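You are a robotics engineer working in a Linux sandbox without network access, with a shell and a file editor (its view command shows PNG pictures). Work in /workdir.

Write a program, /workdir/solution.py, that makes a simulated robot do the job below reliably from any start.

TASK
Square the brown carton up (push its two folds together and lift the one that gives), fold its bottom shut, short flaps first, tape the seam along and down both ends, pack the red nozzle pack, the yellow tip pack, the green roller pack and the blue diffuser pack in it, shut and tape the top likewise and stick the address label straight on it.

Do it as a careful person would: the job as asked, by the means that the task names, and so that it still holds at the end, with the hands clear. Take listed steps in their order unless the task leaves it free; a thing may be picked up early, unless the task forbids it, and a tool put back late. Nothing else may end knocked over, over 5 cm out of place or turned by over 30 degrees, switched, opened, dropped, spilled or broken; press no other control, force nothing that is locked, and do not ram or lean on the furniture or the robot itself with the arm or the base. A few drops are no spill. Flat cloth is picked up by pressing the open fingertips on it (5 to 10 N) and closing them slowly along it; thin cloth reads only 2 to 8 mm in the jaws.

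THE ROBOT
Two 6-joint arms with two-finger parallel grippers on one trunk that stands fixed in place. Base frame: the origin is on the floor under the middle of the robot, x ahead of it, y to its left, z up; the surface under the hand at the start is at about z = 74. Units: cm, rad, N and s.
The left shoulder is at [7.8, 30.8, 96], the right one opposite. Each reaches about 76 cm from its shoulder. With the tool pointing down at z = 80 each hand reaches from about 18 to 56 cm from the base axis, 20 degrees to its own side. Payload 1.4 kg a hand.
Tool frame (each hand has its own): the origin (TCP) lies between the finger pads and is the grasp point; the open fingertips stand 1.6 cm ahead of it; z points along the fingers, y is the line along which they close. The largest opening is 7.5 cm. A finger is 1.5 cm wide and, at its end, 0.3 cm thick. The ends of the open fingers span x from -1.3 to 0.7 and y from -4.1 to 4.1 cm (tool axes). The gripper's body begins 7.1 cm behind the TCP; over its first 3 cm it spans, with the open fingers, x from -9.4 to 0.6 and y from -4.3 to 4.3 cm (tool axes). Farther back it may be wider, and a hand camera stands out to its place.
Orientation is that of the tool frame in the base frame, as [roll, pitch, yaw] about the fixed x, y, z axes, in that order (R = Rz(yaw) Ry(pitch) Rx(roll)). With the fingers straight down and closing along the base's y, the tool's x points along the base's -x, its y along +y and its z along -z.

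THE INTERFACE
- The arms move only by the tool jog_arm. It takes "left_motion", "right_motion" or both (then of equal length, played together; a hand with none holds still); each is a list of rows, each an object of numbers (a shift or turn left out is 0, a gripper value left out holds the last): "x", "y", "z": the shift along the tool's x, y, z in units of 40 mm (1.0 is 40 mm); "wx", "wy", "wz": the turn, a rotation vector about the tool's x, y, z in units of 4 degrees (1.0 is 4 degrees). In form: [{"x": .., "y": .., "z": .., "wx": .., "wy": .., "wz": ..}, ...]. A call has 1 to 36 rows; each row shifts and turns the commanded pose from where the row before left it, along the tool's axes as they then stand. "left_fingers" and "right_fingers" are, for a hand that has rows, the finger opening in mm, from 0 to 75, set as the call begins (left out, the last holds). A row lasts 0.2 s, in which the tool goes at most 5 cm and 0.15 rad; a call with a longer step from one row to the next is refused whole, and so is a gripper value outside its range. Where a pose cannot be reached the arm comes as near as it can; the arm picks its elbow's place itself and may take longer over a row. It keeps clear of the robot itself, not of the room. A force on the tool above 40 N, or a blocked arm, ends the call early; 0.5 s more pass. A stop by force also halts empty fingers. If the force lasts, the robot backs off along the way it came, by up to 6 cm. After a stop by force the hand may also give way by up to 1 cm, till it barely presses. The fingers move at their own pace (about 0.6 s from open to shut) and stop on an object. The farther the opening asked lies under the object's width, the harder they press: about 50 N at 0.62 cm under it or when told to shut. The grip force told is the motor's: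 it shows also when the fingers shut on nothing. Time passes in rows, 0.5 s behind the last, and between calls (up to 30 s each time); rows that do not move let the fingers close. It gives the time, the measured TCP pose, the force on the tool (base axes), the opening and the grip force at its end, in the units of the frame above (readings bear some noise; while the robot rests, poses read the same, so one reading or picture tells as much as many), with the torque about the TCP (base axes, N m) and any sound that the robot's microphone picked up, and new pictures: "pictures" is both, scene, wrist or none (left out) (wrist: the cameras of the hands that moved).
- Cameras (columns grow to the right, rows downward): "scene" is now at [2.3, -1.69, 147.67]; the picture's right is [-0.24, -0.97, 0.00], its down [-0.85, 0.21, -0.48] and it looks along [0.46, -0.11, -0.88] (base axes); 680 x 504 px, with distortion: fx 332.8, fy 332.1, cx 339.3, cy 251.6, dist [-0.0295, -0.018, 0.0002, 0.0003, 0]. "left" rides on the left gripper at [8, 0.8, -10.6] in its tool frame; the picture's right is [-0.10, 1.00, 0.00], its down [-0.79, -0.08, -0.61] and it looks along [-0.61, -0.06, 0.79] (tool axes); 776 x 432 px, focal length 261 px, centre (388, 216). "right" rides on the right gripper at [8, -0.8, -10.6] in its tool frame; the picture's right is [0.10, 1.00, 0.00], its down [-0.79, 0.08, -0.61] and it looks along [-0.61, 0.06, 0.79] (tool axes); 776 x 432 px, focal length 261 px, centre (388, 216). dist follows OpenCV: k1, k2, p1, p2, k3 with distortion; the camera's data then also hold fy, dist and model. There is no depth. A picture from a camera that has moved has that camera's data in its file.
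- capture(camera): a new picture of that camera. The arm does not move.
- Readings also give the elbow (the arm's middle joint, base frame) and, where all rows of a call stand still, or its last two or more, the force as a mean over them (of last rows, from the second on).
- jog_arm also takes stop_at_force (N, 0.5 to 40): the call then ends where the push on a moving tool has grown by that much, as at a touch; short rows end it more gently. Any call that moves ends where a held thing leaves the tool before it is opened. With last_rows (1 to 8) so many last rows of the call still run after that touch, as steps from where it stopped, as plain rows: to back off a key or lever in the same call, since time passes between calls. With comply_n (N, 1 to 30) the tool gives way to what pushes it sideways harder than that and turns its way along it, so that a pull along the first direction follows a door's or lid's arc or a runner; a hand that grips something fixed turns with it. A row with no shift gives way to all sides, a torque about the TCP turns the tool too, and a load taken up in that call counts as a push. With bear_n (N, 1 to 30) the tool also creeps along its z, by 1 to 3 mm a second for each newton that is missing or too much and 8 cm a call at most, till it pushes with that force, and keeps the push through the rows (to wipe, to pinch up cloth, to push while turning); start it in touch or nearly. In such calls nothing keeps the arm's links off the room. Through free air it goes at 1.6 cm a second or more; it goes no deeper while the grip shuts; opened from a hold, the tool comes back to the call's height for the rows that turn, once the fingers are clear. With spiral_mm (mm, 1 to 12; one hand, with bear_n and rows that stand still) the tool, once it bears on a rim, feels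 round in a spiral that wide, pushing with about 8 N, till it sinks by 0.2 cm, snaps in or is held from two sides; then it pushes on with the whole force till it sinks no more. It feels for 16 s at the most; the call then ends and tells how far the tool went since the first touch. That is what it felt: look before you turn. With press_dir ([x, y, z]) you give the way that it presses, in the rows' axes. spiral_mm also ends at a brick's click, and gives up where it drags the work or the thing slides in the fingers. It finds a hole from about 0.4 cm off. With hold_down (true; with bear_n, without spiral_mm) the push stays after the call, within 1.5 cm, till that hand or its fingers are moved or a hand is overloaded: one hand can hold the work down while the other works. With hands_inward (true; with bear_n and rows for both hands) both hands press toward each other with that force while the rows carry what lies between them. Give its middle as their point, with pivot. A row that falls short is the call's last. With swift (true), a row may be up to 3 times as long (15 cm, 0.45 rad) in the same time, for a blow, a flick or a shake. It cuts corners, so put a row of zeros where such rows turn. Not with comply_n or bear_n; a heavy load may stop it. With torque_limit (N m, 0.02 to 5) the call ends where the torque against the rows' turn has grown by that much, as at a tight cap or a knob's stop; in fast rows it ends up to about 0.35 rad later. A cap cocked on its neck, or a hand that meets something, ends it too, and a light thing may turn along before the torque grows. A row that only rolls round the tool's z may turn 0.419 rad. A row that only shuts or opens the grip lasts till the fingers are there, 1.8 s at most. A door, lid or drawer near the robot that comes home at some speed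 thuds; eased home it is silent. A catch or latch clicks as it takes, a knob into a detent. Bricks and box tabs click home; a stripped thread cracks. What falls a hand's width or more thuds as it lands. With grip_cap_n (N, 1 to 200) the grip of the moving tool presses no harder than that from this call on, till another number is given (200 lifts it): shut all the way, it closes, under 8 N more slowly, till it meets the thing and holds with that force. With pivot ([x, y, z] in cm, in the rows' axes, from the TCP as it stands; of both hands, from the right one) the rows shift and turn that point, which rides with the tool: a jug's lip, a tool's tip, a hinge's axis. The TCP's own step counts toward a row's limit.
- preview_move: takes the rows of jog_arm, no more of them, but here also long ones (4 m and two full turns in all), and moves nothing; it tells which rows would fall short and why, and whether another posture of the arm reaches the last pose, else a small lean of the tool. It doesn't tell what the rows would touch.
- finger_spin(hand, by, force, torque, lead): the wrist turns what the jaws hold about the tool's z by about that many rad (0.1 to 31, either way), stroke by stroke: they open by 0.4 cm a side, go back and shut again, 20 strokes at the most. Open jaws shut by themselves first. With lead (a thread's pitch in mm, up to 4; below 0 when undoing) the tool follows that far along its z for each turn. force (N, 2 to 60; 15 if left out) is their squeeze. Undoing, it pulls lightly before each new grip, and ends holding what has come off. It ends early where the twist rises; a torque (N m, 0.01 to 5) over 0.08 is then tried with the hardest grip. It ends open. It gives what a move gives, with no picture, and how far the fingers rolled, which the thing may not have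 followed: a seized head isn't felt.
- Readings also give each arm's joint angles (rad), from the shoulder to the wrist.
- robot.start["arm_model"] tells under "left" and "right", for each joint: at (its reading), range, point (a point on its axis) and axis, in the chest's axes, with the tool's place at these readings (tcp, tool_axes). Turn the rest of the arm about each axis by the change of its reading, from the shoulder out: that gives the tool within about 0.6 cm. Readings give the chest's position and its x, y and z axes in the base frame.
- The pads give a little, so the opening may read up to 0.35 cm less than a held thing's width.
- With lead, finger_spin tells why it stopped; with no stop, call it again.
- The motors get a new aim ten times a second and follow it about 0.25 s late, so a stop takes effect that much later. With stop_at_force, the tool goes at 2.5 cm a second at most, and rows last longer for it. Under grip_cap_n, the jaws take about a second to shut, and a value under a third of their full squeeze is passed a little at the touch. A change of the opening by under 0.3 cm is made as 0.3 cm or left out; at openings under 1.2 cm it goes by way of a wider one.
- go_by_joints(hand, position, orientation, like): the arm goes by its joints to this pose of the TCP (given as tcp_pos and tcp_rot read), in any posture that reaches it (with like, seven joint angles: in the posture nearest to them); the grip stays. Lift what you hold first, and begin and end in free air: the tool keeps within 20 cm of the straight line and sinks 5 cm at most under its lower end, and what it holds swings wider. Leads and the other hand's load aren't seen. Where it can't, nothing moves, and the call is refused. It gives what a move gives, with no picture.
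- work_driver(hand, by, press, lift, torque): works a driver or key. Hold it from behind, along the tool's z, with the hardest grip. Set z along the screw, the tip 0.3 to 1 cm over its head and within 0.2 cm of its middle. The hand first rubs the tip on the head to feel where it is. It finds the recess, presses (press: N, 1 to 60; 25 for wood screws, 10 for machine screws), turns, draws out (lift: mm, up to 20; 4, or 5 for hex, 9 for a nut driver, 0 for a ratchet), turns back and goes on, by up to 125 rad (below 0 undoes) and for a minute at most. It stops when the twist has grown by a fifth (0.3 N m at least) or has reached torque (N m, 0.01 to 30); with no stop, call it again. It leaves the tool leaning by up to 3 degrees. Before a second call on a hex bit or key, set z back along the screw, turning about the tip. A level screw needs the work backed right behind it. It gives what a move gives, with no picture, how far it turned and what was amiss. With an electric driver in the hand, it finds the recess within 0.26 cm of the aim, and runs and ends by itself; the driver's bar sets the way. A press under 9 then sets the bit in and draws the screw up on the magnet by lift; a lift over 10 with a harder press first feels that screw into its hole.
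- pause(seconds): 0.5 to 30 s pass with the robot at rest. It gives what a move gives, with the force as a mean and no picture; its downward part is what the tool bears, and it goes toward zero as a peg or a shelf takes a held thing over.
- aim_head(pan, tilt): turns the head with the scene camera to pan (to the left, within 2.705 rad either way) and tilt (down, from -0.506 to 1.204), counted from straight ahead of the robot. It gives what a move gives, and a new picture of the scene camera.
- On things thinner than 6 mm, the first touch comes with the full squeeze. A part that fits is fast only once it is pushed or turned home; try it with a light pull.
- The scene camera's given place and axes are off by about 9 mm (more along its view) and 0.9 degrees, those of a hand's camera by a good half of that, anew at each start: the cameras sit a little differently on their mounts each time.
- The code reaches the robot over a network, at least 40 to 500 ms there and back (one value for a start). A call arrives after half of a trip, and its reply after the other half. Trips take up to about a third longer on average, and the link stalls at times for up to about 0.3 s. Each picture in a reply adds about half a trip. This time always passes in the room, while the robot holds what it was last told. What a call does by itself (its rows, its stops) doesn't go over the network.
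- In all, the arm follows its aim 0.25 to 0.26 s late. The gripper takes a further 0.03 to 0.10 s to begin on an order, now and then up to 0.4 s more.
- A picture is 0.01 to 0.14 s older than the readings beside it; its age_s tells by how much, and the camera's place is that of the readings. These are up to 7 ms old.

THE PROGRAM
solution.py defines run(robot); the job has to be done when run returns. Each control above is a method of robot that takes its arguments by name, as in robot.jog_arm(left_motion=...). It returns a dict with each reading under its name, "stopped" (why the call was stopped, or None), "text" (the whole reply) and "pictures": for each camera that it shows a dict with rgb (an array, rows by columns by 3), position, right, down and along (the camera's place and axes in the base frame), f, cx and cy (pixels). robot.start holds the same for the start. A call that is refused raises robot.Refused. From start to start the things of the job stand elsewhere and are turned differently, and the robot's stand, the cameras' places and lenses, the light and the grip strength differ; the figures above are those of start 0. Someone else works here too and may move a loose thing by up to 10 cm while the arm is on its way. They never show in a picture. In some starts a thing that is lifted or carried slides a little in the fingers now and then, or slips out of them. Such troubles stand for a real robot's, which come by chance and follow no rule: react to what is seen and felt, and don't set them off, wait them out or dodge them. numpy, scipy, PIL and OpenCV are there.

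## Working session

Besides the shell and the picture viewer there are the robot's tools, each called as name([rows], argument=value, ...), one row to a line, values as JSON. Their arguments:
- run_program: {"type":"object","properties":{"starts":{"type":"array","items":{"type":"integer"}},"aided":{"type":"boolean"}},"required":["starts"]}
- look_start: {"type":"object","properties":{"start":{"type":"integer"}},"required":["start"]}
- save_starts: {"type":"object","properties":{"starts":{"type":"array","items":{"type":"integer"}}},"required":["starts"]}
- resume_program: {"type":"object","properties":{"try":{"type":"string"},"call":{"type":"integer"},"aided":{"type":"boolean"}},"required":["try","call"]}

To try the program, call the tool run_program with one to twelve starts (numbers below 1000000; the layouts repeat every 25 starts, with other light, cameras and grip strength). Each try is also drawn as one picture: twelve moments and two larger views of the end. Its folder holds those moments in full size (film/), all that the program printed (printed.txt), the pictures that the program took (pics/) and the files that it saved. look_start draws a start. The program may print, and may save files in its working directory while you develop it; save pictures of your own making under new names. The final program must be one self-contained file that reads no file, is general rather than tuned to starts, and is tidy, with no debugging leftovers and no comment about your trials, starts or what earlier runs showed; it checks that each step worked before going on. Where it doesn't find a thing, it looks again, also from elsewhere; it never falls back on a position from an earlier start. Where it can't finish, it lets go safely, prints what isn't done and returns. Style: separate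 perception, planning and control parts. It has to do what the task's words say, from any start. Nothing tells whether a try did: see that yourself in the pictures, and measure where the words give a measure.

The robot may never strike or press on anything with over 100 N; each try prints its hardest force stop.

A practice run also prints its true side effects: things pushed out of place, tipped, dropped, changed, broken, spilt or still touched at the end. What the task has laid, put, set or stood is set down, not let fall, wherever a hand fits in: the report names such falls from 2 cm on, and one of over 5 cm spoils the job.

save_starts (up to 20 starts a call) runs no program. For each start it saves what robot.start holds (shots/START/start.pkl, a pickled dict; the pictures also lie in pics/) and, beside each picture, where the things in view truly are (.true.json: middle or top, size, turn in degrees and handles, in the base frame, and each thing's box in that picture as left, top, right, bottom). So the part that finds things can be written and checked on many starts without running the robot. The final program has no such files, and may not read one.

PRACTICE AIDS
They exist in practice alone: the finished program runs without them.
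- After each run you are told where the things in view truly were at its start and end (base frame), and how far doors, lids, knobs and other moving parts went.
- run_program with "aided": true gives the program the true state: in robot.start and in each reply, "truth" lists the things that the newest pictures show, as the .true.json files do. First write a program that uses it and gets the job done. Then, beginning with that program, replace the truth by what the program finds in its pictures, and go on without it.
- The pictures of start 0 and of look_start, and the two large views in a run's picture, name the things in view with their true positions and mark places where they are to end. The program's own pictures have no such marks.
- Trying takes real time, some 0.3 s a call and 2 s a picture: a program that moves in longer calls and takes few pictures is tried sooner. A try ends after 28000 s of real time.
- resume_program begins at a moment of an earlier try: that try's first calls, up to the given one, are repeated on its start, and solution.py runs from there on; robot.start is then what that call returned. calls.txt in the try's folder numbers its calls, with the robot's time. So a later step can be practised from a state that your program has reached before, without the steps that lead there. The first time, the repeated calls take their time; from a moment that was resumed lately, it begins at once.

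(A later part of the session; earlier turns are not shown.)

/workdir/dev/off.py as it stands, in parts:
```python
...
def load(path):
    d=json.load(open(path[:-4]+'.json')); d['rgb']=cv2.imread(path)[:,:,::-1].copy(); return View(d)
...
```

```bash
cd /workdir; cat src/d_control.py; ls runs/091_start5 runs/091_start5/film; ls runs/091_start5/pics | head -80 | tr '\n' ' '
```

```text
# =====================================================================================================================
# Control: moving the soft arms and the head, and the steps of the job.
# =====================================================================================================================

class Trouble(Exception):
    """A step did not work."""


def expect(condition, trouble):
    """Passes on what holds, and raises Trouble for what does not."""
    if not condition:
        raise Trouble(trouble)
    return condition


def together(steps):
    """A list of goals for some hands, as a list for each hand."""
    return {side: [step[side] for step in steps] for side in steps[0]}


class Arms:
    """Keeps the commanded pose of both hands and turns tool poses into the robot's rows."""

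    def __init__(self, robot):
        self.robot = robot
        self.reply = robot.start
        self.aim = {side: self.pose(side) for side in SIDES}
        self.load = {side: np.zeros((0, 4)) for side in SIDES}
        self.heard = ""

    def pose(self, side):
        turn = Rotation.from_euler("xyz", self.reply[side + "_tcp_rot"]).as_matrix()
        return Pose(np.array(self.reply[side + "_tcp_pos"], float), turn)

    def point(self, side, offset=TIP):
        return spot(self.pose(side), *offset)

    def opening(self, side):
        return float(self.reply[side + "_finger_gap"])

    def hand(self, side):
        return np.vstack([hand_balls(side, round(self.opening(side), 1)), self.load[side]])

    def lagging(self, side, goal):
        """The command for a goal close by, given how far the hand lags behind its command here."""
        now, aim = self.pose(side), self.aim[side]
        return Pose(goal.p + aim.p - now.p, aim.R @ now.R.T @ goal.R)

    def send(self, paths, fingers, options):
        """One call of the robot. Returns whether the hands were sent all the way."""
        call = dict(options)
        ways = {side: [self.aim[side]] + path for side, path in paths.items()}
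        for side, way in ways.items():
            steps = [np.r_[a.R.T @ (b.p - a.p), np.degrees(turn_of(a.R.T @ b.R))] / 4.0 for a, b in zip(way, way[1:])]
            call[side + "_motion"] = [dict(zip(("x", "y", "z", "wx", "wy", "wz"), map(float, step))) for step in steps]
        call.update({side + "_fingers": float(np.clip(10 * value, 0, 75)) for side, value in fingers.items()})
        try:
            self.reply = self.robot.jog_arm(**call)
        except self.robot.Refused as refusal:
            raise Trouble(f"a move was refused: {refusal}") from refusal
        self.heard += str(self.reply.get("heard") or "")
        short = re.search(r"out of reach.*?row (\d+).*?short by ([\d.]+) cm and ([\d.]+) rad", self.reply["text"])
        for side, way in ways.items():
            if self.reply["stopped"]:
                self.aim[side] = self.pose(side)
            elif short:
                a, b = way[int(short[1]) - 1], way[int(short[1])]
                missing = (float(short[2]) + 20 * float(short[3])) / (norm(b.p - a.p) + 20 * norm(turn_of(a.R.T @ b.R)) + 1e-6)
                self.aim[side] = between(b, a, min(missing, 1.0))
            else:
                self.aim[side] = way[-1]
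        expect(not self.reply["stopped"], f"a move was stopped: {self.reply['stopped']}")
        return not short

    def move(self, goals, step=1.0, turn=3.5, fingers=None, wait=0, **options):
        """Moves hands in step along straight lines through their goals, at most step cm and turn degrees a row."""
        goals = {side: goal if isinstance(goal, list) else [goal] for side, goal in goals.items()}
        at = {side: self.aim[side] for side in goals}
        paths = {side: [] for side in goals}
        for k in range(max(map(len, goals.values()))):
            to = {side: within_reach(side, goal[min(k, len(goal) - 1)]) for side, goal in goals.items()}
            count = 1 + int(max(max(norm(to[s].p - at[s].p) / step, angle_between(at[s].R, to[s].R) / turn) for s in to))
            for side in to:
                paths[side] += [between(at[side], to[side], (i + 1) / count) for i in range(count)]
            at = to
        paths = {side: path + path[-1:] * wait for side, path in paths.items()}
        return all(self.send({side: path[first:first + 36] for side, path in paths.items()}, fingers or {}, options)
                   for first in range(0, max(map(len, paths.values())), 36))

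    def grip(self, side, opening, force=200.0):
        self.move({side: self.aim[side]}, fingers={side: opening}, wait=3, grip_cap_n=force)

    def let_go(self, side, opening):
        self.load[side] = np.zeros((0, 4))
        self.grip(side, opening)

    def settle(self, goals, fingers=None, tolerance=0.3):
        """Takes out what the hands lag behind their goals, and sets the fingers meanwhile."""
        for _ in range(3):
            again = {}
            for side, goal in goals.items():
                now, aim = self.pose(side), self.aim[side]
                if norm(goal.p - now.p) > tolerance or side in (fingers or {}):
                    again[side] = Pose(aim.p + np.clip(goal.p - now.p, -1.5, 1.5), between(now, goal, 0.7).R @ now.R.T @ aim.R)
            if again:
                self.move(again, fingers=fingers, wait=1 if fingers else 0)
            fingers = None

    def travel(self, goals, blocks, keep=2.5, shut=True):
        """Brings hands to their goals by ways that keep clear of the blocks and of each other; empty hands shut."""
        goals = {side: goal for side, goal in goals.items() if not alike(goal, self.aim[side], 0.05, 0.2)}
        hands = {side: self.hand(side) for side in SIDES}
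        ways = {}
        for order in itertools.permutations(goals):
            at, ways = dict(self.aim), {}
            for side in order:
                beside = arm_balls(other(side), at[other(side)], hands[other(side)])
                ways[side], at[side] = plan_travel(side, at[side], goals[side], hands[side], blocks, beside, keep), goals[side]
            if all(ways.values()):
                break
        expect(all(ways.values()), "there is no free way for a hand")
        both = len(ways) == 2 and in_step(ways, hands)
        for part in [both] if both else [{side: way} for side, way in ways.items()]:
            fingers = {side: 0.0 for side in part if shut and not len(self.load[side]) and self.opening(side) > 0.2
                       and clearance(arm_balls(side, self.pose(side), hands[side]), blocks) > 0.5}
            expect(self.move(part, step=4.8, turn=8.2, fingers=fingers), "a hand fell short on its way")

    def pause(self, seconds):
        self.reply = self.robot.pause(seconds=seconds)


class Eyes:
    """Takes pictures and finds the things in them."""

    HEAD_POSES = ((0.0, 1.0), (-0.45, 0.95), (0.35, 1.0))

    def __init__(self, robot, arms):
        self.robot, self.arms = robot, arms
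        self.mount, self.head = np.zeros(6), None

    def picture(self, head):
        if head == self.head:
            return self.robot.capture(camera="scene")["pictures"]["scene"]
        self.head = head
        return self.robot.aim_head(pan=head[0], tilt=head[1])["pictures"]["scene"]

    def calibrate(self):
        heads = ((-0.75, 1.1), (0.0, 1.2), (0.75, 1.1), (0.0, 0.65), self.HEAD_POSES[0])
        self.mount = calibrate_head([self.picture(head) for head in heads][::-1])

    def scene(self, head=HEAD_POSES[0]):
        hiding = [arm_balls(side, self.arms.pose(side), hand_balls(side, round(self.arms.opening(side), 1))) for side in SIDES]
        return View(self.picture(head), self.mount, np.vstack(hiding))

    def hand(self, side):
        return View(self.robot.capture(camera=side)["pictures"][side])

    def find(self, finders):
        """The fits of those things that are found, each by its finder; for what is missed the head looks again, turned."""
        found = {}
        for head in self.HEAD_POSES:
            if len(found) < len(finders):
                view = self.scene(head)
                fits = {name: finder(view) for name, finder in finders.items() if name not in found}
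                found.update({name: fit.values for name, fit in fits.items() if trusted(fit)})
        return found
runs/091_start5:
calls.txt
film
film.png
log.pkl
pics
printed.txt
solution.py
states.pkl
trace.txt

runs/091_start5/film:
00_0s.png
01_185s.png
02_374s.png
03_519s.png
04_593s.png
05_662s.png
06_746s.png
07_796s.png
08_827s.png
09_879s.png
10_900s.png
11_980s.png
000_left.json 000_left.png 000_right.json 000_right.png 000_scene.json 000_scene.png 002_scene.json 002_scene.png 003_scene.json 003_scene.png 004_scene.json 004_scene.png 005_scene.json 005_scene.png 006_scene.json 006_scene.png 007_scene.json 007_scene.png 008_scene.json 008_scene.png 009_scene.json 009_scene.png 010_scene.json 010_scene.png 014_left.json 014_left.png 028_left.json 028_left.png 041_left.json 041_left.png 055_scene.json 055_scene.png 060_scene.json 060_scene.png 063_scene.json 063_scene.png 075_scene.json 075_scene.png 076_scene.json 076_scene.png 081_scene.json 081_scene.png 090_scene.json 090_scene.png 091_scene.json 091_scene.png 093_scene.json 093_scene.png 096_scene.json 096_scene.png 098_scene.json 098_scene.png 108_scene.json 108_scene.png 111_scene.json 111_scene.png 120_scene.json 120_scene.png 122_scene.json 122_scene.png 126_scene.json 126_scene.png 130_scene.json 130_scene.png 142_scene.json 142_scene.png 143_scene.json 143_scene.png 144_scene.json 144_scene.png 149_scene.json 149_scene.png 158_scene.json 158_scene.png 162_scene.json 162_scene.png 166_scene.json 166_scene.png 171_scene.json 171_scene.png 
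```

```bash
cd /workdir; grep -n "fold_braced\|fold_long\|bB=" runs/082_start3/trace.txt | cut -c1-190 | head -50; echo; grep -n "bB=" runs/075_start3/trace.txt | cut -c1-190 | head -30; sed -n 108,122p runs/091_start5/calls.txt | cut -c1-250
```

```text
2:#137 394 experiment | C=[40.1 -14.4 86.6],-33,t90 | red=[63.9 27.3 75.5],-44,t0 | yellow=[41.1 30. 75.4],-179,t0 | green=[51. 27.9 75.6],0,t0 | blue=[45.6 20. 75.5],81,t0 | label=[66.7 5. 

2:#1 4 move<travel<park<look_round L[20.2 50. 98.1] F[1 1 0] g0.0 R[20. -50.1 97.9] F[2 -2 0] g0.0 | C=[38.7 -19.5 74.2],-80,t0 | red=[55. -3.6 75.5],16,t0 | yellow=[34.5 -1.4 75.4],147,t0 |
101:#77 228 move<fold_long_flap<fold L[33.3 -4.3 90.8] F[-2 1 -1] g0.0 R[47.9 -3.6 95. ] F[2 -1 11] g0.0 | C=[34.9 -3.6 86.6],-88,t90 | bB=49
103:#79 239 move<fold_long_flap<fold L[31.7 -4.4 90.7] F[1 -1 0] g0.0 R[50.7 -3.2 98.4] F[-3 -1 0] g0.0 | C=[33.5 -3.7 86.6],-89,t90 | bB=27
124:#90 268 move<fold_long_flap<fold L[33.2 -3.8 91.1] F[1 -1 0] g0.0 R[45.2 -4.8 94. ] F[-2 -3 13] g0.0 | C=[35.5 -3.8 86.6],-89,t90 | bB=90 | bT=4
126:#92 278 move<fold_long_flap<fold L[31.3 -3.8 91. ] F[1 -1 0] g0.0 R[50.1 -4.3 98.4] F[-2 0 0] g0.0 | bB=53
176:#133 386 move<hold_flaps<tape L[40.3 -5.1 95. ] F[-2 4 4] g7.5 | bB=65 | fB=74 | bT=0
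177:#134 388 move<hold_flaps<tape L[40.1 -4.9 93.5] F[-1 2 12] g7.5 | bB=85 | fB=90
179:#136 393 move<grip<hold_flaps<tape L[39.5 -5.5 92.9] F[-2 1 21] g4.1 | bB=90
108 275.2 s jog_arm
109 276.6 s jog_arm
110 277.3 s jog_arm
111 277.4 s capture
112 279.5 s jog_arm
113 281.4 s jog_arm
114 283.4 s jog_arm
115 284.6 s jog_arm
116 285.5 s jog_arm
117 286.5 s jog_arm
118 288.0 s jog_arm
119 288.8 s jog_arm
120 296.7 s jog_arm
121 297.5 s jog_arm
122 297.6 s capture
```

```bash
cd /workdir; sed -n 175,308p src/a_geometry.py; cat dev/lag.py
```

```text
        return pose
    q[2] = max(q[2], FOREARM_BEND + 0.12)
    return arm_chain(side, np.clip(q, JOINT_LOW + 0.012, JOINT_HIGH - 0.012))[2]


def bearing(side, pose, *loads):
    """The command under which the soft arm stands at a pose while the hand exerts forces; a load is (point, force in N)."""
    q = solve_joints(side, pose)[0]
    places, axes, tool = arm_chain(side, q)
    torques = sum(np.einsum("ij,ij->i", np.cross((point - places) / 100.0, force), axes) for point, force in loads)
    moved = arm_chain(side, q + torques / JOINT_STIFFNESS)[2]
    return Pose(pose.p + moved.p - tool.p, moved.R @ tool.R.T @ pose.R)


def exerted(side, aim, pose, point):
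    """The force (N) that a hand exerts at a point, told by how far its joints have given way; the wrist rubs least."""
    q = solve_joints(side, pose)[0]
    places, axes, _ = arm_chain(side, q)
    weights = vec(1, 1, 1, 8, 8, 8)
    levers = np.cross(axes, (point - places) / 100.0) * weights[:, None]
    return np.linalg.lstsq(levers, (solve_joints(side, aim)[0] - q) * JOINT_STIFFNESS * weights, rcond=None)[0]


def yaw_of(R):
    return math.degrees(math.atan2(R[1, 0], R[0, 0]))


def azimuth_from(side, point):
    """The direction in which an arm stretches towards a point."""
    return math.degrees(math.atan2(point[1] - SHOULDER[side][1], point[0] - SHOULDER[side][0]))


def on_table(x, y, yaw):
    """A frame that lies on the table."""
    return Pose(vec(x, y, TABLE), rot_z(yaw))


def spot(frame, x, y, z):
    """A point given in a frame."""
    return frame.p + frame.R @ vec(x, y, z)


def block(centre, yaw, size):
    return Block(np.asarray(centre, float), rot_z(yaw), np.asarray(size, float) / 2)


def block_on(frame, size, x=0.0, y=0.0):
    """A block that stands on a frame's plane."""
    return Block(spot(frame, x, y, size[2] / 2), frame.R, np.asarray(size, float) / 2)


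def corners(solid):
    return solid.centre + np.array(list(itertools.product((-1, 1), repeat=3))) * solid.half @ solid.R.T


def clearance(balls, blocks):
    """The least distance between balls and blocks; below zero they overlap."""
    least = np.inf
    for centre, R, half in blocks:
        beyond = np.abs((balls[:, :3] - centre) @ R) - half
        distance = np.linalg.norm(np.maximum(beyond, 0), axis=1) + np.minimum(beyond.max(axis=1), 0)
        least = min(least, (distance - balls[:, 3]).min())
    return least


def gap_between(solid, blocks):
    """The distance along the table between a block that stands on it and other blocks; below zero they overlap."""
    across = [np.linspace(-half, half, 2 + int(half)) for half in solid.half[:2]]
    points = [vec(*(solid.centre + solid.R @ vec(x, y, 0))[:2], TABLE, 0.0) for x, y in itertools.product(*across)]
    return clearance(np.array(points), [Block(centre, R, half + UP * 50.0) for centre, R, half in blocks])


def edge_distance(table, points):
    """How far the outermost of the points lies within the table's edges."""
    return float((table.half[:2] - np.abs((np.atleast_2d(points) - table.centre) @ table.R)[:, :2]).min())


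def within(table, points, margin=0.0):
    return edge_distance(table, points) > margin


def alike(a, b, distance, angle):
    return norm(a.p - b.p) < distance and angle_between(a.R, b.R) < angle


# The carton: its frame lies under its middle, with y along the seam. While it is flat, the frame lies under the middle
# of the lower long wall, with the bottom flaps towards -x and the fold that gives on the -y side.
HALF_WIDTH, HALF_LENGTH, FLAP = 7.85, 11.35, 7.5
HALF_TUBE = 12.55
FLAT_SIZE, FLAT_MIDDLE = (2 * HALF_TUBE, 37.0, 1.0), -7.5
BOTTOM_UP, UPRIGHT = 17.85, 10.45
FOLD_BRACED, FOLD_GIVING, SHORT_WALL = 11.0, -26.0, 15.0

# The upper flaps of the standing box, in the order of folding: the hand that folds it, its outward direction, how far
# out and how far above the box's top its hinge lies, its half length, and the angle at which it rests once folded.
Flap = namedtuple("Flap", "name side out half rise reach rest")
SHORT_FLAPS = (Flap("left", "left", LEFT, 11.15, -0.6, 7.4, 90.0), Flap("right", "right", -LEFT, 11.15, -0.6, 7.4, 90.0))
LONG_FLAPS = (Flap("far", "right", AHEAD, 7.7, -0.25, 11.0, 53.0), Flap("near", "left", -AHEAD, 7.7, -0.25, 11.0, 53.0))
FLAPS = SHORT_FLAPS + LONG_FLAPS

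PACKS = {"red": (8.0, 5.4, 3.0), "yellow": (6.2, 4.2, 2.8), "green": (4.6, 4.6, 3.2), "blue": (7.2, 3.6, 3.0)}

# A pack on the table: the frame under its middle, and its length, width and height as it lies there.
Pack = namedtuple("Pack", "p R size")

# The label's frame lies under its middle, with x towards the back of the feeder.
LABEL_LENGTH, LABEL_WIDTH, FEEDER_HEIGHT = 11.4, 7.6, 7.5

# The tape gun: x runs from the handle to the roller, z along the roll's axis; lying, its middle is at GUN_HEIGHT.
GUN_HEIGHT, TAPE_WIDTH = 2.9, 4.8
GUN_ROLL, ROLL_RADIUS = vec(3.75, 0.85, 0.0), 5.4
GUN_ROLLER, ROLLER_RADIUS = vec(14.15, -5.05, 0.0), 1.2
GUN_HANDLE = Block(vec(-8.7, -1.75, 0.0), np.eye(3), vec(6.3, 1.3, 1.1))


def flat_block(frame):
    return block_on(frame, FLAT_SIZE, y=FLAT_MIDDLE)


def box_block(frame, height):
    return block_on(frame, (2 * HALF_WIDTH, 2 * HALF_LENGTH, height))


def pack_block(pack):
    return block_on(pack, pack.size)


def feeder_block(label):
    return block_on(label, (11.8, 12.0, FEEDER_HEIGHT), x=2.6)


def gun_blocks(frame):
    return [block_on(frame, (12.6, 2.6, 4.0), -8.7, -1.75), block_on(frame, (10.8, 10.8, 5.6), 3.75, 0.85),
            block_on(frame, (8.0, 7.5, 5.8), 12.0, -2.7)]
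import sys,pickle,glob,numpy as np
sys.path.insert(0,'/workdir')
exec(open('/workdir/src/a_geometry.py').read())
np.set_printoptions(precision=1,suppress=True,linewidth=200)
d=sorted(glob.glob('/workdir/runs/'+sys.argv[1]+'*'),key=len)[0]
L=pickle.load(open(d+'/log.pkl','rb'))
a,b=int(sys.argv[2]),int(sys.argv[3])
for k,(n,name,ch,x,aim) in enumerate(L):
    if a<=n<=b and 'left_tcp_pos' in x and name=='jog_arm':
        aim=L[min(k+1,len(L)-1)][4]; s='%d'%n
        for h in SIDES:
            P=Pose(np.array(x[h+'_tcp_pos']),Rotation.from_euler('xyz',x[h+'_tcp_rot']).as_matrix()); A=Pose(*aim[h])
            s+=' %s tip%s lag%s ex%s F%s'%(h[0],spot(P,*TIP),spot(A,*TIP)-spot(P,*TIP),exerted(h,A,P,spot(P,*TIP)),np.round(x[h+'_contact_force']).astype(int))
        for t in x.get('truth') or []:
            if 'flap' in t['name'] and t['centre'][2]>83 and abs(t['now'])>1: s+=' %s=%.0f'%(t['name'].split()[2][0],t['now'])
        print(re.sub(r' +',' ',s).replace('[ ','['))
```

```bash
cd /workdir; python3 dev/lag.py 091_start5 110 118; python3 dev/lag.py 091_start5 149 158; echo; grep -n "fold_braced<fold " runs/091_start0/trace.txt | cut -c1-170 | head -40; echo;  grep -n "fold_braced<fold " runs/091_start7/trace.txt | cut -c1-170 | head -40
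```

```text
110 l tip[33.1 -3.9 89.8] lag[-0.1 -0.1 -0.4] ex[2.4 -1.7 -2.1] F[0 0 0] r tip[55. -2.3 97.2] lag[0.3 -0.2 -0.4] ex[0.3 0.3 -0.9] F[-5 -2 0] b=-7 f=-1 l=88 r=89
112 l tip[35.4 -3.7 90. ] lag[1.2 0. 0.6] ex[4.1 -1.5 -2.1] F[-5 2 0] r tip[52.5 -2.4 97.3] lag[-1.7 0.1 -1.1] ex[-2.1 -0.2 -0.8] F[5 1 2] b=6 f=2 l=88 r=89
113 l tip[35.6 -3.7 90. ] lag[2.1 0.3 1.4] ex[6.1 -1.1 -1.4] F[-8 3 0] r tip[49.9 -2.7 96.6] lag[-3.3 0.1 -2. ] ex[-3.9 0. -1.7] F[0 -2 0] b=25 f=2 r=89 l=88
114 l tip[35.5 -3.7 90. ] lag[1.7 0.2 1.1] ex[5.3 -0.9 -1.4] F[-4 1 1] r tip[48.2 -2.7 95.3] lag[-5. -1. -4.4] ex[-4.2 0.4 -5.5] F[5 0 5] b=41 f=2 r=89 l=88
115 l tip[35.5 -3.8 90. ] lag[0.9 0.1 0.5] ex[3.4 -0.9 -1.3] F[-3 0 0] r tip[48.4 -2.7 94.7] lag[-5.2 -1.6 -5.8] ex[-2.3 1.1 -8.3] F[1 0 6] b=45 f=2 r=89 l=88
116 l tip[35.4 -3.8 90. ] lag[0.8 0.1 0.4] ex[2.8 -0.5 -1.1] F[-4 0 0] r tip[48.5 -2.7 94.3] lag[-5.9 -2. -6.5] ex[-2.4 1. -9.3] F[1 -1 9] b=46 f=2 r=89 l=88
117 l tip[35.3 -3.9 90. ] lag[0.7 0.1 0.2] ex[2.7 -1. -1.5] F[-2 1 2] r tip[48.8 -2.7 93.9] lag[-6.4 -2.5 -7.1] ex[-3.1 0.3 -9.8] F[4 1 10] b=48 f=2 r=89 l=88
118 l tip[35.1 -4. 89.9] lag[0. 0. 0.] ex[0. 0. 0.] F[0 0 0] r tip[50.7 -2.3 95.3] lag[0. 0. 0.] ex[0. 0. 0.] F[1 1 2] b=37 f=2 r=89 l=88
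149 l tip[32.7 -3.2 97.3] lag[-0.3 -0.1 0.1] ex[-0.7 0.4 0.7] F[-1 2 -2] r tip[54.8 -3.4 89.3] lag[2.1 0.5 2.8] ex[1.1 -0.5 3.2] F[2 0 0] f=-1 b=41 r=89 l=85
151 l tip[34.7 -3.3 97.2] lag[1.9 0.1 0.5] ex[3.5 -0.8 -1.4] F[-4 1 1] r tip[51.2 -3.9 88.8] lag[-0.7 1. 0.3] ex[-1.6 0.6 0.5] F[7 -1 2] f=8 b=50 r=89 l=85
152 l tip[35.7 -3.2 96.8] lag[3.3 0.4 0.6] ex[6.7 -1.6 -3.1] F[-7 2 2] r tip[50.5 -3.8 89.1] lag[-2.7 1.2 -0.6] ex[-4.5 0.4 0. ] F[9 0 2] f=23 b=50 l=86 r=89
153 l tip[37.2 -3.3 95.7] lag[2.6 1.4 -1.2] ex[6.7 -1.5 -6. ] F[-8 1 5] r tip[50.2 -3.8 89.1] lag[-2.4 1.1 -0.6] ex[-4. 0.9 -0.2] F[5 -1 1] f=44 b=49 r=89 l=87
154 l tip[38. -3.6 94.1] lag[1. 2. -2.8] ex[5.2 -1.6 -7.8] F[-4 0 7] r tip[50.3 -3.8 89.2] lag[-1.2 1. -0.2] ex[-2.2 1. -0.4] F[4 0 1] f=70 b=48 r=89 l=89
155 l tip[38.3 -3.7 92.6] lag[-0.7 2.5 -4.1] ex[3.5 -1.9 -9.4] F[-3 0 11] r tip[50.5 -3.9 89.2] lag[0.3 0.7 0.4] ex[0.1 1.1 -0.4] F[3 0 1] f=90 b=48 r=90 l=90
156 l tip[38.4 -3.7 92.6] lag[-1.2 2.6 -4.6] ex[3.4 -2.5 -10.6] F[-5 3 11] r tip[50.6 -3.9 89.2] lag[0.6 0.7 0.6] ex[0.5 1. -0.2] F[3 0 3] f=90 b=49 r=90 l=90
157 l tip[38.3 -3.7 92.5] lag[-2.4 3.9 -6.3] ex[3.5 -2.5 -13.9] F[-3 2 14] r tip[50.6 -3.9 89.2] lag[0.7 0.7 0.6] ex[0.4 0.9 -0.2] F[3 0 1] f=90 b=49 r=90 l=90

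128:#97 258 move<fold_braced<fold L[35. -1.7 90.9] F[-4 2 0] g0.0 R[52.8 -2.7 98.5] F[6 0 1] g0.0 | C=[36.2 -2. 86.6],-92,t90 | bB=8 | fT=-0
129:#98 260 move<fold_braced<fold L[35.1 -1.7 90.9] F[-6 0 0] g0.0 R[50.3 -2.8 97.7] F[3 -2 0] g0.0 | bB=26
130:#99 263 move<fold_braced<fold L[35. -1.7 90.9] F[-4 0 1] g0.0 R[48.7 -2.8 96.7] F[6 -1 6] g0.0 | bB=40
131:#100 264 move<fold_braced<fold L[35. -1.7 90.8] F[0 -5 0] g0.0 R[48.6 -2.7 96.3] F[4 0 8] g0.0 | bB=43
132:#101 265 move<fold_braced<fold L[35. -1.7 90.8] F[-2 0 0] g0.0 R[48.7 -2.7 95.9] F[6 0 9] g0.0
133:#102 267 move<fold_braced<fold L[34.9 -1.7 90.8] F[-3 1 0] g0.0 R[48.7 -2.7 95.7] F[4 0 9] g0.0
134:#103 268 move<fold_braced<fold L[34.6 -1.8 90.6] F[0 0 1] g0.0 R[50.5 -2.3 97.2] F[1 0 2] g0.0 STOPPED stopped in row 2 (right hand): the arm was blocked; the command
154:#114 293 move<fold_braced<fold L[33.8 -1.3 91. ] F[-3 0 1] g0.0 R[48.8 -4. 96.2] F[4 1 1] g0.0 | bB=32
155:#115 296 move<fold_braced<fold L[33.8 -1.3 91. ] F[-6 2 1] g0.0 R[46.9 -3.9 97.2] F[8 0 4] g0.0 | bB=41
156:#116 298 move<fold_braced<fold L[34.6 -1.1 91.3] F[-2 1 0] g0.0 R[39.4 -4.4 92. ] F[1 0 1] g0.0 | C=[35.9 -1.9 86.6],-102,t89
157:#117 300 move<fold_braced<fold L[34. -1.3 90.8] F[-2 2 0] g0.0 R[39.6 -5.3 88.9] F[-1 0 1] g0.0 | C=[36.2 -2.6 86.6],-116,t90 | rB=98
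158:#118 302 move<fold_braced<fold L[34.1 -1.3 90.8] F[0 1 1] g0.0 R[38.4 -6.4 87.2] F[1 0 0] g0.0 | C=[35.2 -3.7 86.6],-114,t90 | rB=108
160:#120 312 move<fold_braced<fold L[32.1 -1.1 90.6] F[1 -1 0] g0.0 R[48.9 -4. 96.5] F[-7 -2 -2] g0.0 | C=[38.8 -2.7 86.6],-118,t90 | bB=37 | lB=82 | rB=91
181:#136 349 move<fold_braced<fold L[34.2 -2.1 98.4] F[-4 -1 2] g0.0 R[51.1 -4.6 90.2] F[11 2 2] g0.0 | C=[33.9 -2.2 86.6],-97,t90 | fB=9 | bB=46
182:#137 351 move<fold_braced<fold L[35.5 -2.1 97.9] F[-8 1 2] g0.0 R[50.2 -4.7 90.3] F[11 -1 1] g0.0 | C=[33.6 -1.9 86.6],-100,t90 | fB=26 | lB=86
183:#138 353 move<fold_braced<fold L[37. -2.3 96.6] F[-7 0 6] g0.0 R[50.1 -4.7 90.2] F[7 -1 2] g0.0 | fB=48
184:#139 354 move<fold_braced<fold L[37.9 -2.5 94.8] F[-3 -1 7] g0.0 R[50.1 -4.8 90.2] F[2 -2 1] g0.0 | fB=74 | lB=89
185:#140 356 move<fold_braced<fold L[38.1 -2.6 93.4] F[-3 0 10] g0.0 R[50.3 -4.9 90.2] F[0 -1 2] g0.0 | fB=90
186:#141 358 move<fold_braced<fold L[38. -2.6 93.3] F[-4 2 12] g0.0 R[50.3 -4.9 90.2] F[0 -2 2] g0.0
188:#143 368 move<fold_braced<fold L[33. -2.2 98.1] F[4 -3 0] g0.0 R[51.6 -4.7 89.5] F[-2 -1 0] g0.0 | C=[34.3 -1.4 86.6],-102,t90 | fB=53 | bB=42

142:#101 281 move<fold_braced<fold L[34.7 -2.5 90.8] F[-4 2 0] g0.0 R[52.3 -3.2 98.2] F[3 0 0] g0.0 | bB=9
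143:#102 283 move<fold_braced<fold L[34.8 -2.5 90.8] F[-5 0 0] g0.0 R[50.1 -3.2 97.8] F[7 0 2] g0.0 | bB=24 | th=88
144:#103 285 move<fold_braced<fold L[34.8 -2.5 90.8] F[-4 1 1] g0.0 R[48.1 -3.3 96.4] F[5 0 5] g0.0 | bB=41
145:#104 286 move<fold_braced<fold L[34.6 -2.5 90.8] F[-2 1 1] g0.0 R[48.1 -3.3 95.8] F[4 0 9] g0.0 | bB=46
146:#105 288 move<fold_braced<fold L[34.6 -2.5 90.8] F[-3 0 0] g0.0 R[48.2 -3.3 95.4] F[3 0 8] g0.0
147:#106 289 move<fold_braced<fold L[34.4 -2.6 90.6] F[-1 1 0] g0.0 R[50.1 -2.8 96.8] F[0 1 1] g0.0 STOPPED stopped in row 2 (right hand): the arm was blocked; the comman
172:#120 320 move<fold_braced<fold L[33.8 -1.8 91. ] F[-3 2 0] g0.0 R[48.9 -4.2 96.2] F[3 1 -1] g0.0 | bB=33
173:#121 322 move<fold_braced<fold L[33.9 -1.9 90.9] F[-4 0 1] g0.0 R[46.2 -4. 97.1] F[4 -3 2] g0.0 | bB=46
174:#122 325 move<fold_braced<fold L[35. -1.7 91.6] F[0 -1 1] g0.0 R[38.8 -5.2 90.7] F[0 0 0] g0.0 | C=[36.1 -2.9 86.6],-121,t90 | bB=38
175:#123 326 move<fold_braced<fold L[34. -1.8 90.8] F[0 -1 0] g0.0 R[40. -5.8 88.7] F[-1 0 0] g0.0
176:#124 328 move<fold_braced<fold L[34. -1.8 90.8] F[0 0 0] g0.0 R[38.9 -6.6 87.3] F[-2 -1 0] g0.0 | C=[35.4 -3.6 86.6],-121,t90 | rB=95
178:#126 338 move<fold_braced<fold L[32.6 -1.9 90.8] F[1 -1 0] g0.0 R[49.2 -4.2 96.5] F[-4 -1 -2] g0.0 | C=[38.6 -2. 86.6],-124,t90 | lB=82 | rB=88
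198:#141 372 move<fold_braced<fold L[32.8 -1.9 98.3] F[-5 2 0] g0.0 R[49.6 -5.2 90.2] F[10 0 1] g0.0 | C=[32.6 -1.8 86.6],-99,t90 | fB=10 | bB=48
199:#142 374 move<fold_braced<fold L[34.1 -1.9 97.7] F[-10 3 0] g0.0 R[48.7 -5.1 90.4] F[10 -2 2] g0.0 | C=[32.2 -1.5 86.6],-102,t90 | fB=27 | lB=86
200:#143 376 move<fold_braced<fold L[35.5 -2.1 96.6] F[-6 0 6] g0.0 R[48.6 -5.1 90.4] F[4 -1 2] g0.0 | fB=47
201:#144 378 move<fold_braced<fold L[36.4 -2.4 95. ] F[-2 -2 6] g0.0 R[48.7 -5.1 90.4] F[2 -3 0] g0.0 | fB=70
202:#145 379 move<fold_braced<fold L[36.7 -2.5 93.3] F[-4 1 7] g0.0 R[48.9 -5.2 90.4] F[2 0 2] g0.0 | fB=90 | lB=90
203:#146 380 move<fold_braced<fold L[36.7 -2.5 93.3] F[-2 1 8] g0.0 R[48.9 -5.2 90.5] F[2 -1 1] g0.0
204:#147 382 move<fold_braced<fold L[37.2 -2.3 93.2] F[-2 1 10] g0.0 R[48.9 -5.2 90.5] F[2 -1 2] g0.0
206:#149 392 move<fold_braced<fold L[31.7 -1.9 98.1] F[1 0 0] g0.0 R[50.4 -5.3 89.5] F[-2 0 0] g0.0 | C=[32.6 -1.7 86.6],-102,t90 | fB=53 | bB=41
```

```bash
cd /workdir; python3 - <<'E'
import pickle
L=pickle.load(open('runs/091_start5/log.pkl','rb'))
for n,name,ch,x,aim in L:
    if n in (111,):
        for t in x.get('truth') or []: print(t)
E
cat dev/wrap.py | head -120
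```

```text
{'name': 'brown carton', 'centre': [36.0, -3.1, 86.6], 'size': [22.0, 10.1, 0.4], 'yaw': -90.0, 'tilt': 90, 'foot_top_z': [81.6, 91.7]}
{'name': 'red nozzle pack', 'centre': [39.0, 21.1, 75.5], 'size': [8.0, 5.4, 3.0], 'yaw': -96.0, 'tilt': 0, 'foot_top_z': [74.0, 77.0]}
{'name': 'brown carton inside', 'top': [43.7, -3.1, 91.1], 'size': [20.8, 13.8], 'yaw': -90.0}
{'name': 'yellow tip pack', 'centre': [40.7, 38.2, 75.4], 'size': [6.2, 4.2, 2.8], 'yaw': 96.0, 'tilt': 0, 'foot_top_z': [74.0, 76.8]}
{'name': 'green roller pack', 'centre': [55.6, 28.4, 75.6], 'size': [4.6, 4.6, 3.2], 'yaw': 7.0, 'tilt': 0, 'foot_top_z': [74.0, 77.2]}
{'name': 'blue diffuser pack', 'centre': [50.8, 37.6, 75.5], 'size': [7.2, 3.6, 3.0], 'yaw': 95.0, 'tilt': 0, 'foot_top_z': [74.0, 77.0]}
{'name': 'address label', 'centre': [67.2, 13.6, 81.5], 'size': [7.6, 11.4, 0.0], 'yaw': -99.0, 'tilt': 0, 'foot_top_z': [81.4, 81.6]}
{'name': 'brown carton back bottom flap', 'centre': [51.9, -2.8, 95.5], 'handles': [[52.3, -6.4, 98.5]], 'moves': 'turns', 'axis': [0.01, -1.0, 0.0], 'pivot': [51.4, -2.8, 91.7], 'now': -7.2, 'shut_open': [90.0, 0.0]}
{'name': 'brown carton front bottom flap', 'centre': [35.9, -3.1, 95.5], 'handles': [[35.8, 0.4, 98.5]], 'moves': 'turns', 'axis': [-0.01, 1.0, 0.0], 'pivot': [36.0, -3.1, 91.7], 'now': -1.4, 'shut_open': [90.0, 0.0]}
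{'name': 'brown carton back wall', 'centre': [51.4, -2.8, 86.6], 'moves': 'turns', 'axis': [0.0, 0.0, 1.0], 'pivot': [51.3, -13.8, 86.6], 'now': 89.3, 'shut_open': [90.0, 0.0]}
{'name': 'brown carton front top flap', 'centre': [36.1, -3.1, 77.8], 'handles': [[36.1, -3.1, 74.8]], 'moves': 'turns', 'axis': [0.01, -1.0, 0.0], 'pivot': [36.0, -3.1, 81.6], 'now': 0.9, 'shut_open': [90.0, 0.0]}
{'name': 'brown carton left bottom flap', 'centre': [43.7, 4.4, 91.5], 'handles': [[46.2, 1.5, 91.6]], 'moves': 'turns', 'axis': [1.0, 0.02, 0.0], 'pivot': [43.6, 8.2, 91.3], 'now': 87.9, 'shut_open': [90.0, 0.0]}
{'name': 'brown carton right bottom flap', 'centre': [43.7, -10.3, 91.4], 'handles': [[41.3, -7.4, 91.4]], 'moves': 'turns', 'axis': [-1.0, -0.02, 0.0], 'pivot': [43.8, -14.1, 91.3], 'now': 89.0, 'shut_open': [90.0, 0.0]}
{'name': 'brown carton left wall', 'centre': [43.6, 8.2, 86.6], 'moves': 'turns', 'axis': [0.0, 0.0, 1.0], 'pivot': [51.1, 8.2, 86.6], 'now': 90.7, 'shut_open': [90.0, 0.0]}
{'name': 'brown carton right wall', 'centre': [43.8, -14.1, 86.6], 'moves': 'turns', 'axis': [0.0, 0.0, 1.0], 'pivot': [36.3, -14.1, 86.6], 'now': 90.7, 'shut_open': [90.0, 0.0]}
{'name': 'brown carton left top flap', 'centre': [43.6, 8.2, 78.2], 'handles': [[43.6, 8.2, 75.2]], 'moves': 'turns', 'axis': [-1.0, -0.02, 0.0], 'pivot': [43.6, 8.2, 82.0], 'now': -0.0, 'shut_open': [90.0, 0.0]}


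# ---------------------------------------------------------------- development wrapper
import pickle, sys, base64, traceback, time as _time
np.set_printoptions(precision=1, suppress=True, linewidth=200)
STOP_AFTER = None
RESUME = None
FORMS = {id(FLAT): ("FLAT",), id(LYING): ("LYING",)}
_KEEP = []
def _described(f):
    def g(*a):
        form = f(*a); _KEEP.append(form); FORMS[id(form)] = (f.__name__, a); return form
    return g
tube_form, standing_form, shut_form = _described(tube_form), _described(standing_form), _described(shut_form)
_trace = open("trace.txt", "w")
def note(*a):
    print(*a, file=_trace, flush=True)
def _chain():
    f, names = sys._getframe(2), []
    while f:
        n = f.f_code.co_name
        if n not in ("send", "<genexpr>", "<lambda>", "attempt", "run", "<module>", "call", "_attempt", "_w", "<listcomp>", "<dictcomp>") and "solution" in f.f_code.co_filename: names.append(n)
        f = f.f_back
    return "<".join(names[:4])
def _short(name):
    name = name.replace("brown carton", "C").replace("address ", "").replace("red tape ", "")
    if "flap" in name: w = name.split(); return w[1][0] + w[2][0].upper()
    if "left wall" in name: return "th"
    if "pack" in name: return name.split()[0]
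    return name
class Proxy:
    def __init__(s, robot):
        s.robot, s.start, s.Refused, s.n, s.T, s.log, s.pics, s.shown, s.cpu = robot, robot.start, robot.Refused, 0, {}, [], 0, {}, _time.process_time()
        s.arms = None; s.t = 0
    def __getattr__(s, name):
        def call(**k):
            cpu = _time.process_time() - s.cpu
            try: x = getattr(s.robot, name)(**k)
            except s.Refused as e:
                note("REFUSED", _chain(), e); raise
            s.cpu = _time.process_time()
            s.n += 1; s.t = x.get("time_s", s.t)
            line = "#%d %.0f %s%s" % (s.n, s.t, _chain(), " cpu%.0f" % cpu if cpu > 3 else "")
            if x.get("pictures"): s.pics += len(x["pictures"]); line += " PIC"
            for h in SIDES:
                if h + "_motion" in k:
                    line += " %s%s F%s g%.1f" % (h[0].upper(), np.array(x[h + "_tcp_pos"]), np.round(x[h + "_contact_force"]).astype(int), x[h + "_finger_gap"])
            if x.get("stopped"): line += " STOPPED " + str(x["stopped"])
            if "out of reach" in x.get("text", ""): line += " SHORT"
            if x.get("heard"): line += " HEARD " + str(x["heard"])
            for t in x.get("truth") or []:
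                key = _short(t["name"]); s.T[key] = t
                if "wall" in key or "inside" in key: continue
                v = np.array([t["now"] / 3.0]) if "now" in t else np.r_[np.array(t.get("centre", t.get("top"))) * 3, t.get("yaw", 0) / 2, t.get("tilt", 0) / 2]
                if key not in s.shown or np.abs(v - s.shown[key]).max() > 1:
                    s.shown[key] = v
                    line += " | %s=%s" % (key, "%.0f" % t["now"] if "now" in t else "%s,%.0f,t%.0f" % (np.array(t.get("centre", t.get("top"))), t.get("yaw", 0), t.get("tilt", 0)))
            note(re.sub(r"\[ +", "[", re.sub(r" +", " ", line)))
            s.log.append((s.n, name, _chain(), {k: v for k, v in x.items() if k != "pictures"}, s.arms and {h: tuple(a) for h, a in s.arms.aim.items()}))
            return x
        return call
def true_box(proxy):
    t = proxy.T["C"]; return np.array(t["centre"]), t["yaw"], t["tilt"]
def _frame(f): return "(%.1f,%.1f,%.0f)" % (f.p[0], f.p[1], yaw_of(f.R))
_expect = expect
def expect(c, t):
    if not c: note("TROUBLE", t, "@", sys._getframe(1).f_code.co_name, "<", sys._getframe(2).f_code.co_name)
    return _expect(c, t)
def _logged(name):
    f = globals()[name]
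    def _w(*a, **k):
        r = f(*a, **k)
        note("   ", name, k.get("name", a[1] if len(a) > 1 and isinstance(a[1], str) else ""), "%s misfit %.2f seen %.2f" % (_frame(r.values) + str(r.values.size) if isinstance(r.values, Pack) else r.values, r.misfit, r.seen) if isinstance(r, Fit) else r)
        return r
    globals()[name] = _w
for _n in ("find_carton", "find_flat_carton", "find_pack", "find_gun", "find_label", "find_pack_below", "find_roller", "taped_share", "find_stuck_label", "top_face", "find_roller_end", "shows_inside"):
    _logged(_n)
def _plain(x):
    if isinstance(x, Form): return ("@form", FORMS[id(x)])
    if isinstance(x, tuple) and hasattr(x, "_fields"): return ("@nt", type(x).__name__, [_plain(v) for v in x])
    if isinstance(x, np.ndarray): return ("@np", x.tolist(), x.shape)
    if isinstance(x, (list, tuple)): return ("@" + type(x).__name__, [_plain(v) for v in x])
    if isinstance(x, dict): return ("@dict", {k: _plain(v) for k, v in x.items()})
    if isinstance(x, np.generic): return x.item()
    return x
def _full(x):
    if not isinstance(x, tuple): return x
    if x[0] == "@form": return globals()[x[1][0]](*x[1][1]) if len(x[1]) > 1 else globals()[x[1][0]]
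    if x[0] == "@nt": return globals()[x[1]](*[_full(v) for v in x[2]])
    if x[0] == "@np": return np.array(x[1], float).reshape(x[2])
    if x[0] == "@dict": return {k: _full(v) for k, v in x[1].items()}
    return {"@list": list, "@tuple": tuple}[x[0]](_full(v) for v in x[1])
def _state(job):
    skip = ("arms", "eyes", "bench", "robot", "reply")
    return _plain({k: {a: b for a, b in vars(o).items() if a not in skip and not callable(b)} for k, o in (("job", job), ("arms", job.arms), ("eyes", job.eyes), ("bench", job.bench))})
def run(robot):
    proxy = Proxy(robot); job = Job(proxy); proxy.arms = job.arms
    steps, first, states = job.steps(), 0, {}
    if RESUME:
        first, proxy.n, state, reply = pickle.loads(base64.b64decode(RESUME))
        for k, o in (("job", job), ("arms", job.arms), ("eyes", job.eyes), ("bench", job.bench)): vars(o).update(_full(state)[k])
        job.arms.reply = reply
    result = "DONE"
    def keep(key, number):
        states[key] = (number, proxy.n, _state(job), {k: v for k, v in job.arms.reply.items() if k not in ("pictures", "truth")})
        pickle.dump(states, open("states.pkl", "wb"))
    attempt = job.attempt
    def _attempt(step, *a, **k):
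        keep("c%d" % proxy.n, -1); note("--- attempt", step.__name__, "at call", proxy.n); return attempt(step, *a, **k)
    job.attempt = _attempt; steps = job.steps(); job.keep = lambda: (keep("c%d" % proxy.n, -1), note("--- kept at call", proxy.n))
    if "experiment" in globals(): steps, first = [("experiment", lambda: experiment(job, proxy))], 0
    try:
        for number, (name, step) in list(enumerate(steps))[first:]:
            note("=== STEP", number, name, "at call", proxy.n)
            keep(number, number)
            if STOP_AFTER is not None and number > STOP_AFTER: result = "HALTED before " + name; break
            try: step()
            except Trouble as trouble:
                result = "FAILED %s: %s" % (name, trouble)
                with contextlib.suppress(Trouble): job.free_hands()
```

```bash
cd /workdir; sed -n 460,640p src/e_job.py
```

```text
        self.bench.gun = on_table(*expect(found, "the tape gun is not found")["gun"])

    def reach_for_gun(self, over, opening):
        """Brings the open right hand over the gun, and makes sure that the gun has stayed where it was."""
        bench = self.bench
        self.arms.travel({"left": PARKED["left"], "right": over}, bench.blocks())
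        self.arms.settle({"right": over}, {"right": opening})
        view = self.eyes.scene()
        fit = fit_outline(view, view.evidence("gun"), gun_shape, [(*bench.gun.p[:2], yaw_of(bench.gun.R))], (0.5, 0.5, 3.0))
        expect(fit.misfit < 0.25 and alike(on_table(*fit.values), bench.gun, 2.0, 15.0), "the tape gun has moved")

    def tow_gun(self, frames, tow):
        arms = self.arms
        self.reach_for_gun(towing_pose(frames[0], tow, HOVER), 6.0)
        arms.move({"right": arms.lagging("right", towing_pose(frames[0], tow))}, step=1.2)
        arms.grip("right", 0.0)
        held = abs(arms.opening("right") - 2.6) < 0.8
        if held:
            arms.move({"right": [towing_pose(frame, tow) for frame in frames]}, step=1.0)
            arms.settle({"right": towing_pose(frames[-1], tow)}, tolerance=0.5)
            self.bench.gun = frames[-1]
        arms.move({"right": arms.pose("right")})
        arms.grip("right", 5.0)
        arms.move({"right": shifted(arms.aim["right"], UP * HOVER)}, step=1.6)
        expect(held, "the gun's handle is not in the jaws")
        self.park()
        self.see_gun()

    def take_gun(self):
        arms, bench = self.arms, self.bench
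        for _ in range(3):
            if gun_fitness(bench.gun, bench.blocks("gun")) < 0.02:
                self.tow_gun(*expect(plan_tow_ready(bench.gun, bench.blocks("gun"), bench.table), "the tape gun is out of reach"))
        self.reach_for_gun(gun_grasp_pose(bench.gun, 7.0), 6.0)
        arms.move({"right": arms.lagging("right", gun_grasp_pose(bench.gun))}, step=1.4)
        arms.grip("right", 0.0)
        if abs(arms.opening("right") - 2.6) > 0.6:
            arms.grip("right", 6.0)
            arms.move({"right": gun_grasp_pose(bench.gun, 7.0)}, step=1.5)
            raise Trouble("the gun's handle is not in the jaws")
        self.gun_rest, bench.gun, arms.load["right"] = bench.gun, None, GUN_IN_HAND
        arms.move({"right": carrying(gun_grasp_pose(self.gun_rest, 8.0))}, step=1.3)

    def put_gun(self):
        arms = self.arms
        high, low, down = (carrying(gun_grasp_pose(self.gun_rest, height)) for height in (8.0, 2.5, 0.0))
        arms.travel({"right": high}, self.bench.blocks())
        arms.move({"right": low}, step=1.5)
        arms.move({"right": [down, gun_grasp_pose(self.gun_rest, -0.3)]}, step=0.5)
        self.bench.gun, self.gun_rest = self.gun_rest, None
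        arms.let_go("right", 6.0)
        arms.move({"right": shifted(arms.aim["right"], UP * 7.0)}, step=2.0)

    def lift_left_hand(self):
        self.arms.move({"left": [self.arms.pose("left"), shifted(self.arms.pose("left"), vec(0, 2.0, 4.5))]}, step=1.3)

    def see_shut_box(self, top):
        """The box with its flaps down, as a view and a frame; the frame stays as it was if the box is not clearly seen."""
        view, bench = self.eyes.scene(), self.bench
        fit = find_carton(view, bench.table, shut_form(top), bench.carton)
        if trusted(fit) and alike(on_table(*fit.values), bench.carton, 5.0, 15.0):
            bench.carton = on_table(*fit.values)
        return view, bench.carton

    def tape(self, top):
        arms, bench = self.arms, self.bench
        self.shift_box(expect(plan_taping_place(self.station, top, bench.fixtures(), bench.table), "there is no room to tape in"))
        self.take_gun()
        self.see_carton()
        roller = Roller(arms, bench.carton)
        along, height, lean = LINING_UP
        arms.travel({"right": taping_pose(roller.box, (0, along, top + height), lean, force=(0, 0))}, bench.blocks())
        roller.go(along, top + height, lean, learn=(0.7, 0.7, 0.7))
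        fit = find_roller(self.eyes.scene(), roller.gun())
        expect(fit.seen > 0.5 and norm(fit.values[:2]) < 4.0, "the gun does not sit right in the hand")
        roller.correct(roller.box.R.T @ vec(*fit.values[:2], 0))
        self.hold_flaps(top)
        roller.box = self.see_shut_box(top)[1]
        self.tape_first_end(roller, top)
        self.tape_seam(roller, top)
        unbroken = self.tape_second_end(roller, top)
        self.lift_left_hand()
        self.park("left")
        self.put_gun()
        self.park()
        seam, end = taped_share(*self.see_shut_box(top), top)
        expect(unbroken and seam > 0.8 and end >= 2.0, "the tape does not cover the seam and the ends")
        bench.form = shut_form(top)

    def hold_flaps(self, top):
        """Presses both long flaps down with the open left hand."""
        arms, box, hinge = self.arms, self.bench.carton, top + FLAPS[-1].rise
        self.approach({"left": straddle_pose(box, hinge + 9.0)}, {"left": FULL_OPENING})
        arms.move({"left": arms.lagging("left", straddle_pose(box, hinge + 4.5))})
        for height, force in ((3.0, 6.0), (1.5, 14.0), (0.3, 20.0)):
            arms.move({"left": straddle_pose(box, hinge + height, force)}, step=0.8)
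        expect(arms.point("left")[2] < TABLE + hinge + 1.8, "the long flaps do not go down")
        arms.grip("left", 4.0)

    def tape_first_end(self, roller, top):
        """Sets the tape on the far end and rolls it up over the edge; where it is not heard to unwind, the roller is set anew."""
        low = top - 5.5
        for aside in (0.0, 1.2, -2.4):
            roller.correct(AHEAD * aside)
            for _ in range(2):
                roller.go(-WALL - 2.0, low, -10, learn=(0.7, 0.6, 0.6))
            self.arms.heard = ""
            for _ in range(2):
                roller.go(-WALL, low, -10, (5.0, 0.0))
                roller.correct(LEFT * (-WALL - roller.place()[1]))
            for height in (top - 3.0, top - 0.7):
                roller.go(-WALL, height, -10, (4.0, 0.0))
            if "rip" in self.arms.heard:
                break
            roller.go(-WALL - 2.0, height, -10)
        expect("rip" in self.arms.heard, "the tape does not stick to the far end")
        self.arms.heard = ""
        for height in np.arange(top, top + 3.0, 0.4):
            roller.go(-WALL, height, -10, (3.5, 0.0))
            if roller.place()[1] > -WALL + 0.9:
                break
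        roller.drift[1:] = 0.0

    def tape_seam(self, roller, top):
        arms, bench = self.arms, self.bench
        blocks = bench.blocks("carton") + [box_block(roller.box, top)]

        def roll(*steps):
            """Rolls on, and then looks how far the roller is off the seam."""
            for along, lean in steps:
                roller.go(along, top + ROLLER_RADIUS, lean, (0.0, -6.0))
                roller.correct(UP * 0.7 * (top + ROLLER_RADIUS - roller.place()[2]))
            fit = find_roller_end(self.eyes.scene(), roller.box, roller.place())
            if fit.seen > 0.3 and fit.misfit < 0.12:
                roller.correct(AHEAD * 0.8 * fit.values[0])

        roll((-10.0, -10), (-8.0, -7))
        roll((-6.0, -4), (-4.0, 0))
        self.lift_left_hand()
        arms.travel({"left": Pose(vec(42.0, 38.0, 98.0), pointing(55, -70))}, bench.blocks())
        roll((-2.0, 7))
        roll((0.0, 15), (1.8, 24))
        roll((4.0, 35), (6.0, 44), (7.5, 52))
        pose = expect(plan_hold_down(roller.box, top, bench.fixtures()), "the box cannot be held down")
        arms.travel({"left": shifted(pose, UP * 3.0)}, blocks, keep=2.0)
        for force in (7.5, 15.0):
            arms.move({"left": bearing("left", pose, (spot(pose, *TIP), -UP * force))})
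        roll((9.3, 52), (10.7, 52))

    def tape_second_end(self, roller, top):
        """Rolls the tape down the near end and tips the gun till its blade cuts. Returns whether the strip was whole till then."""
        for along in np.arange(11.8, 16.0, 0.5):
            roller.go(along, top + ROLLER_RADIUS, 52, (0.0, -5.0))
            if roller.place()[2] < top + 0.3:
                break
        roller.go(max(roller.place()[1], WALL), top - 2.6, 52, (-1.0, 0.0), learn=(0.6, 0.0, 0.6))
        roller.go(WALL, top - 3.0, 52, (-5.0, 0.0))
        roller.correct(LEFT * (WALL - roller.place()[1]))
        for height in (top - 4.8, top - 6.5):
            roller.go(WALL, height, 52, (-5.0, 0.0))
        unbroken, self.arms.heard = "snap" not in self.arms.heard, ""
        for lean in (42, 34, 27, 20, 14):
            roller.go(WALL, top - 6.5, lean, (-4.0, 0.0))
            if "snap" in self.arms.heard:
                break
        roller.go(WALL + 3.5, top - 5.5, lean)
        return unbroken

    def return_gun(self):
        bench = self.bench
        for _ in range(3):
            if alike(bench.gun, self.gun_home, 2.0, 12.0):
                return
            frames, tow = expect(plan_tow_home(bench.gun, self.gun_home, bench.blocks("gun"), bench.table), "the gun cannot be put back")
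            if alike(bench.gun, frames[-1], 1.2, 5.0):
                break
            self.tow_gun(frames, tow)
        expect(alike(bench.gun, self.gun_home, 4.5, 27.0), "the gun is not back in its place")

    # --- Packing and labelling ---
```

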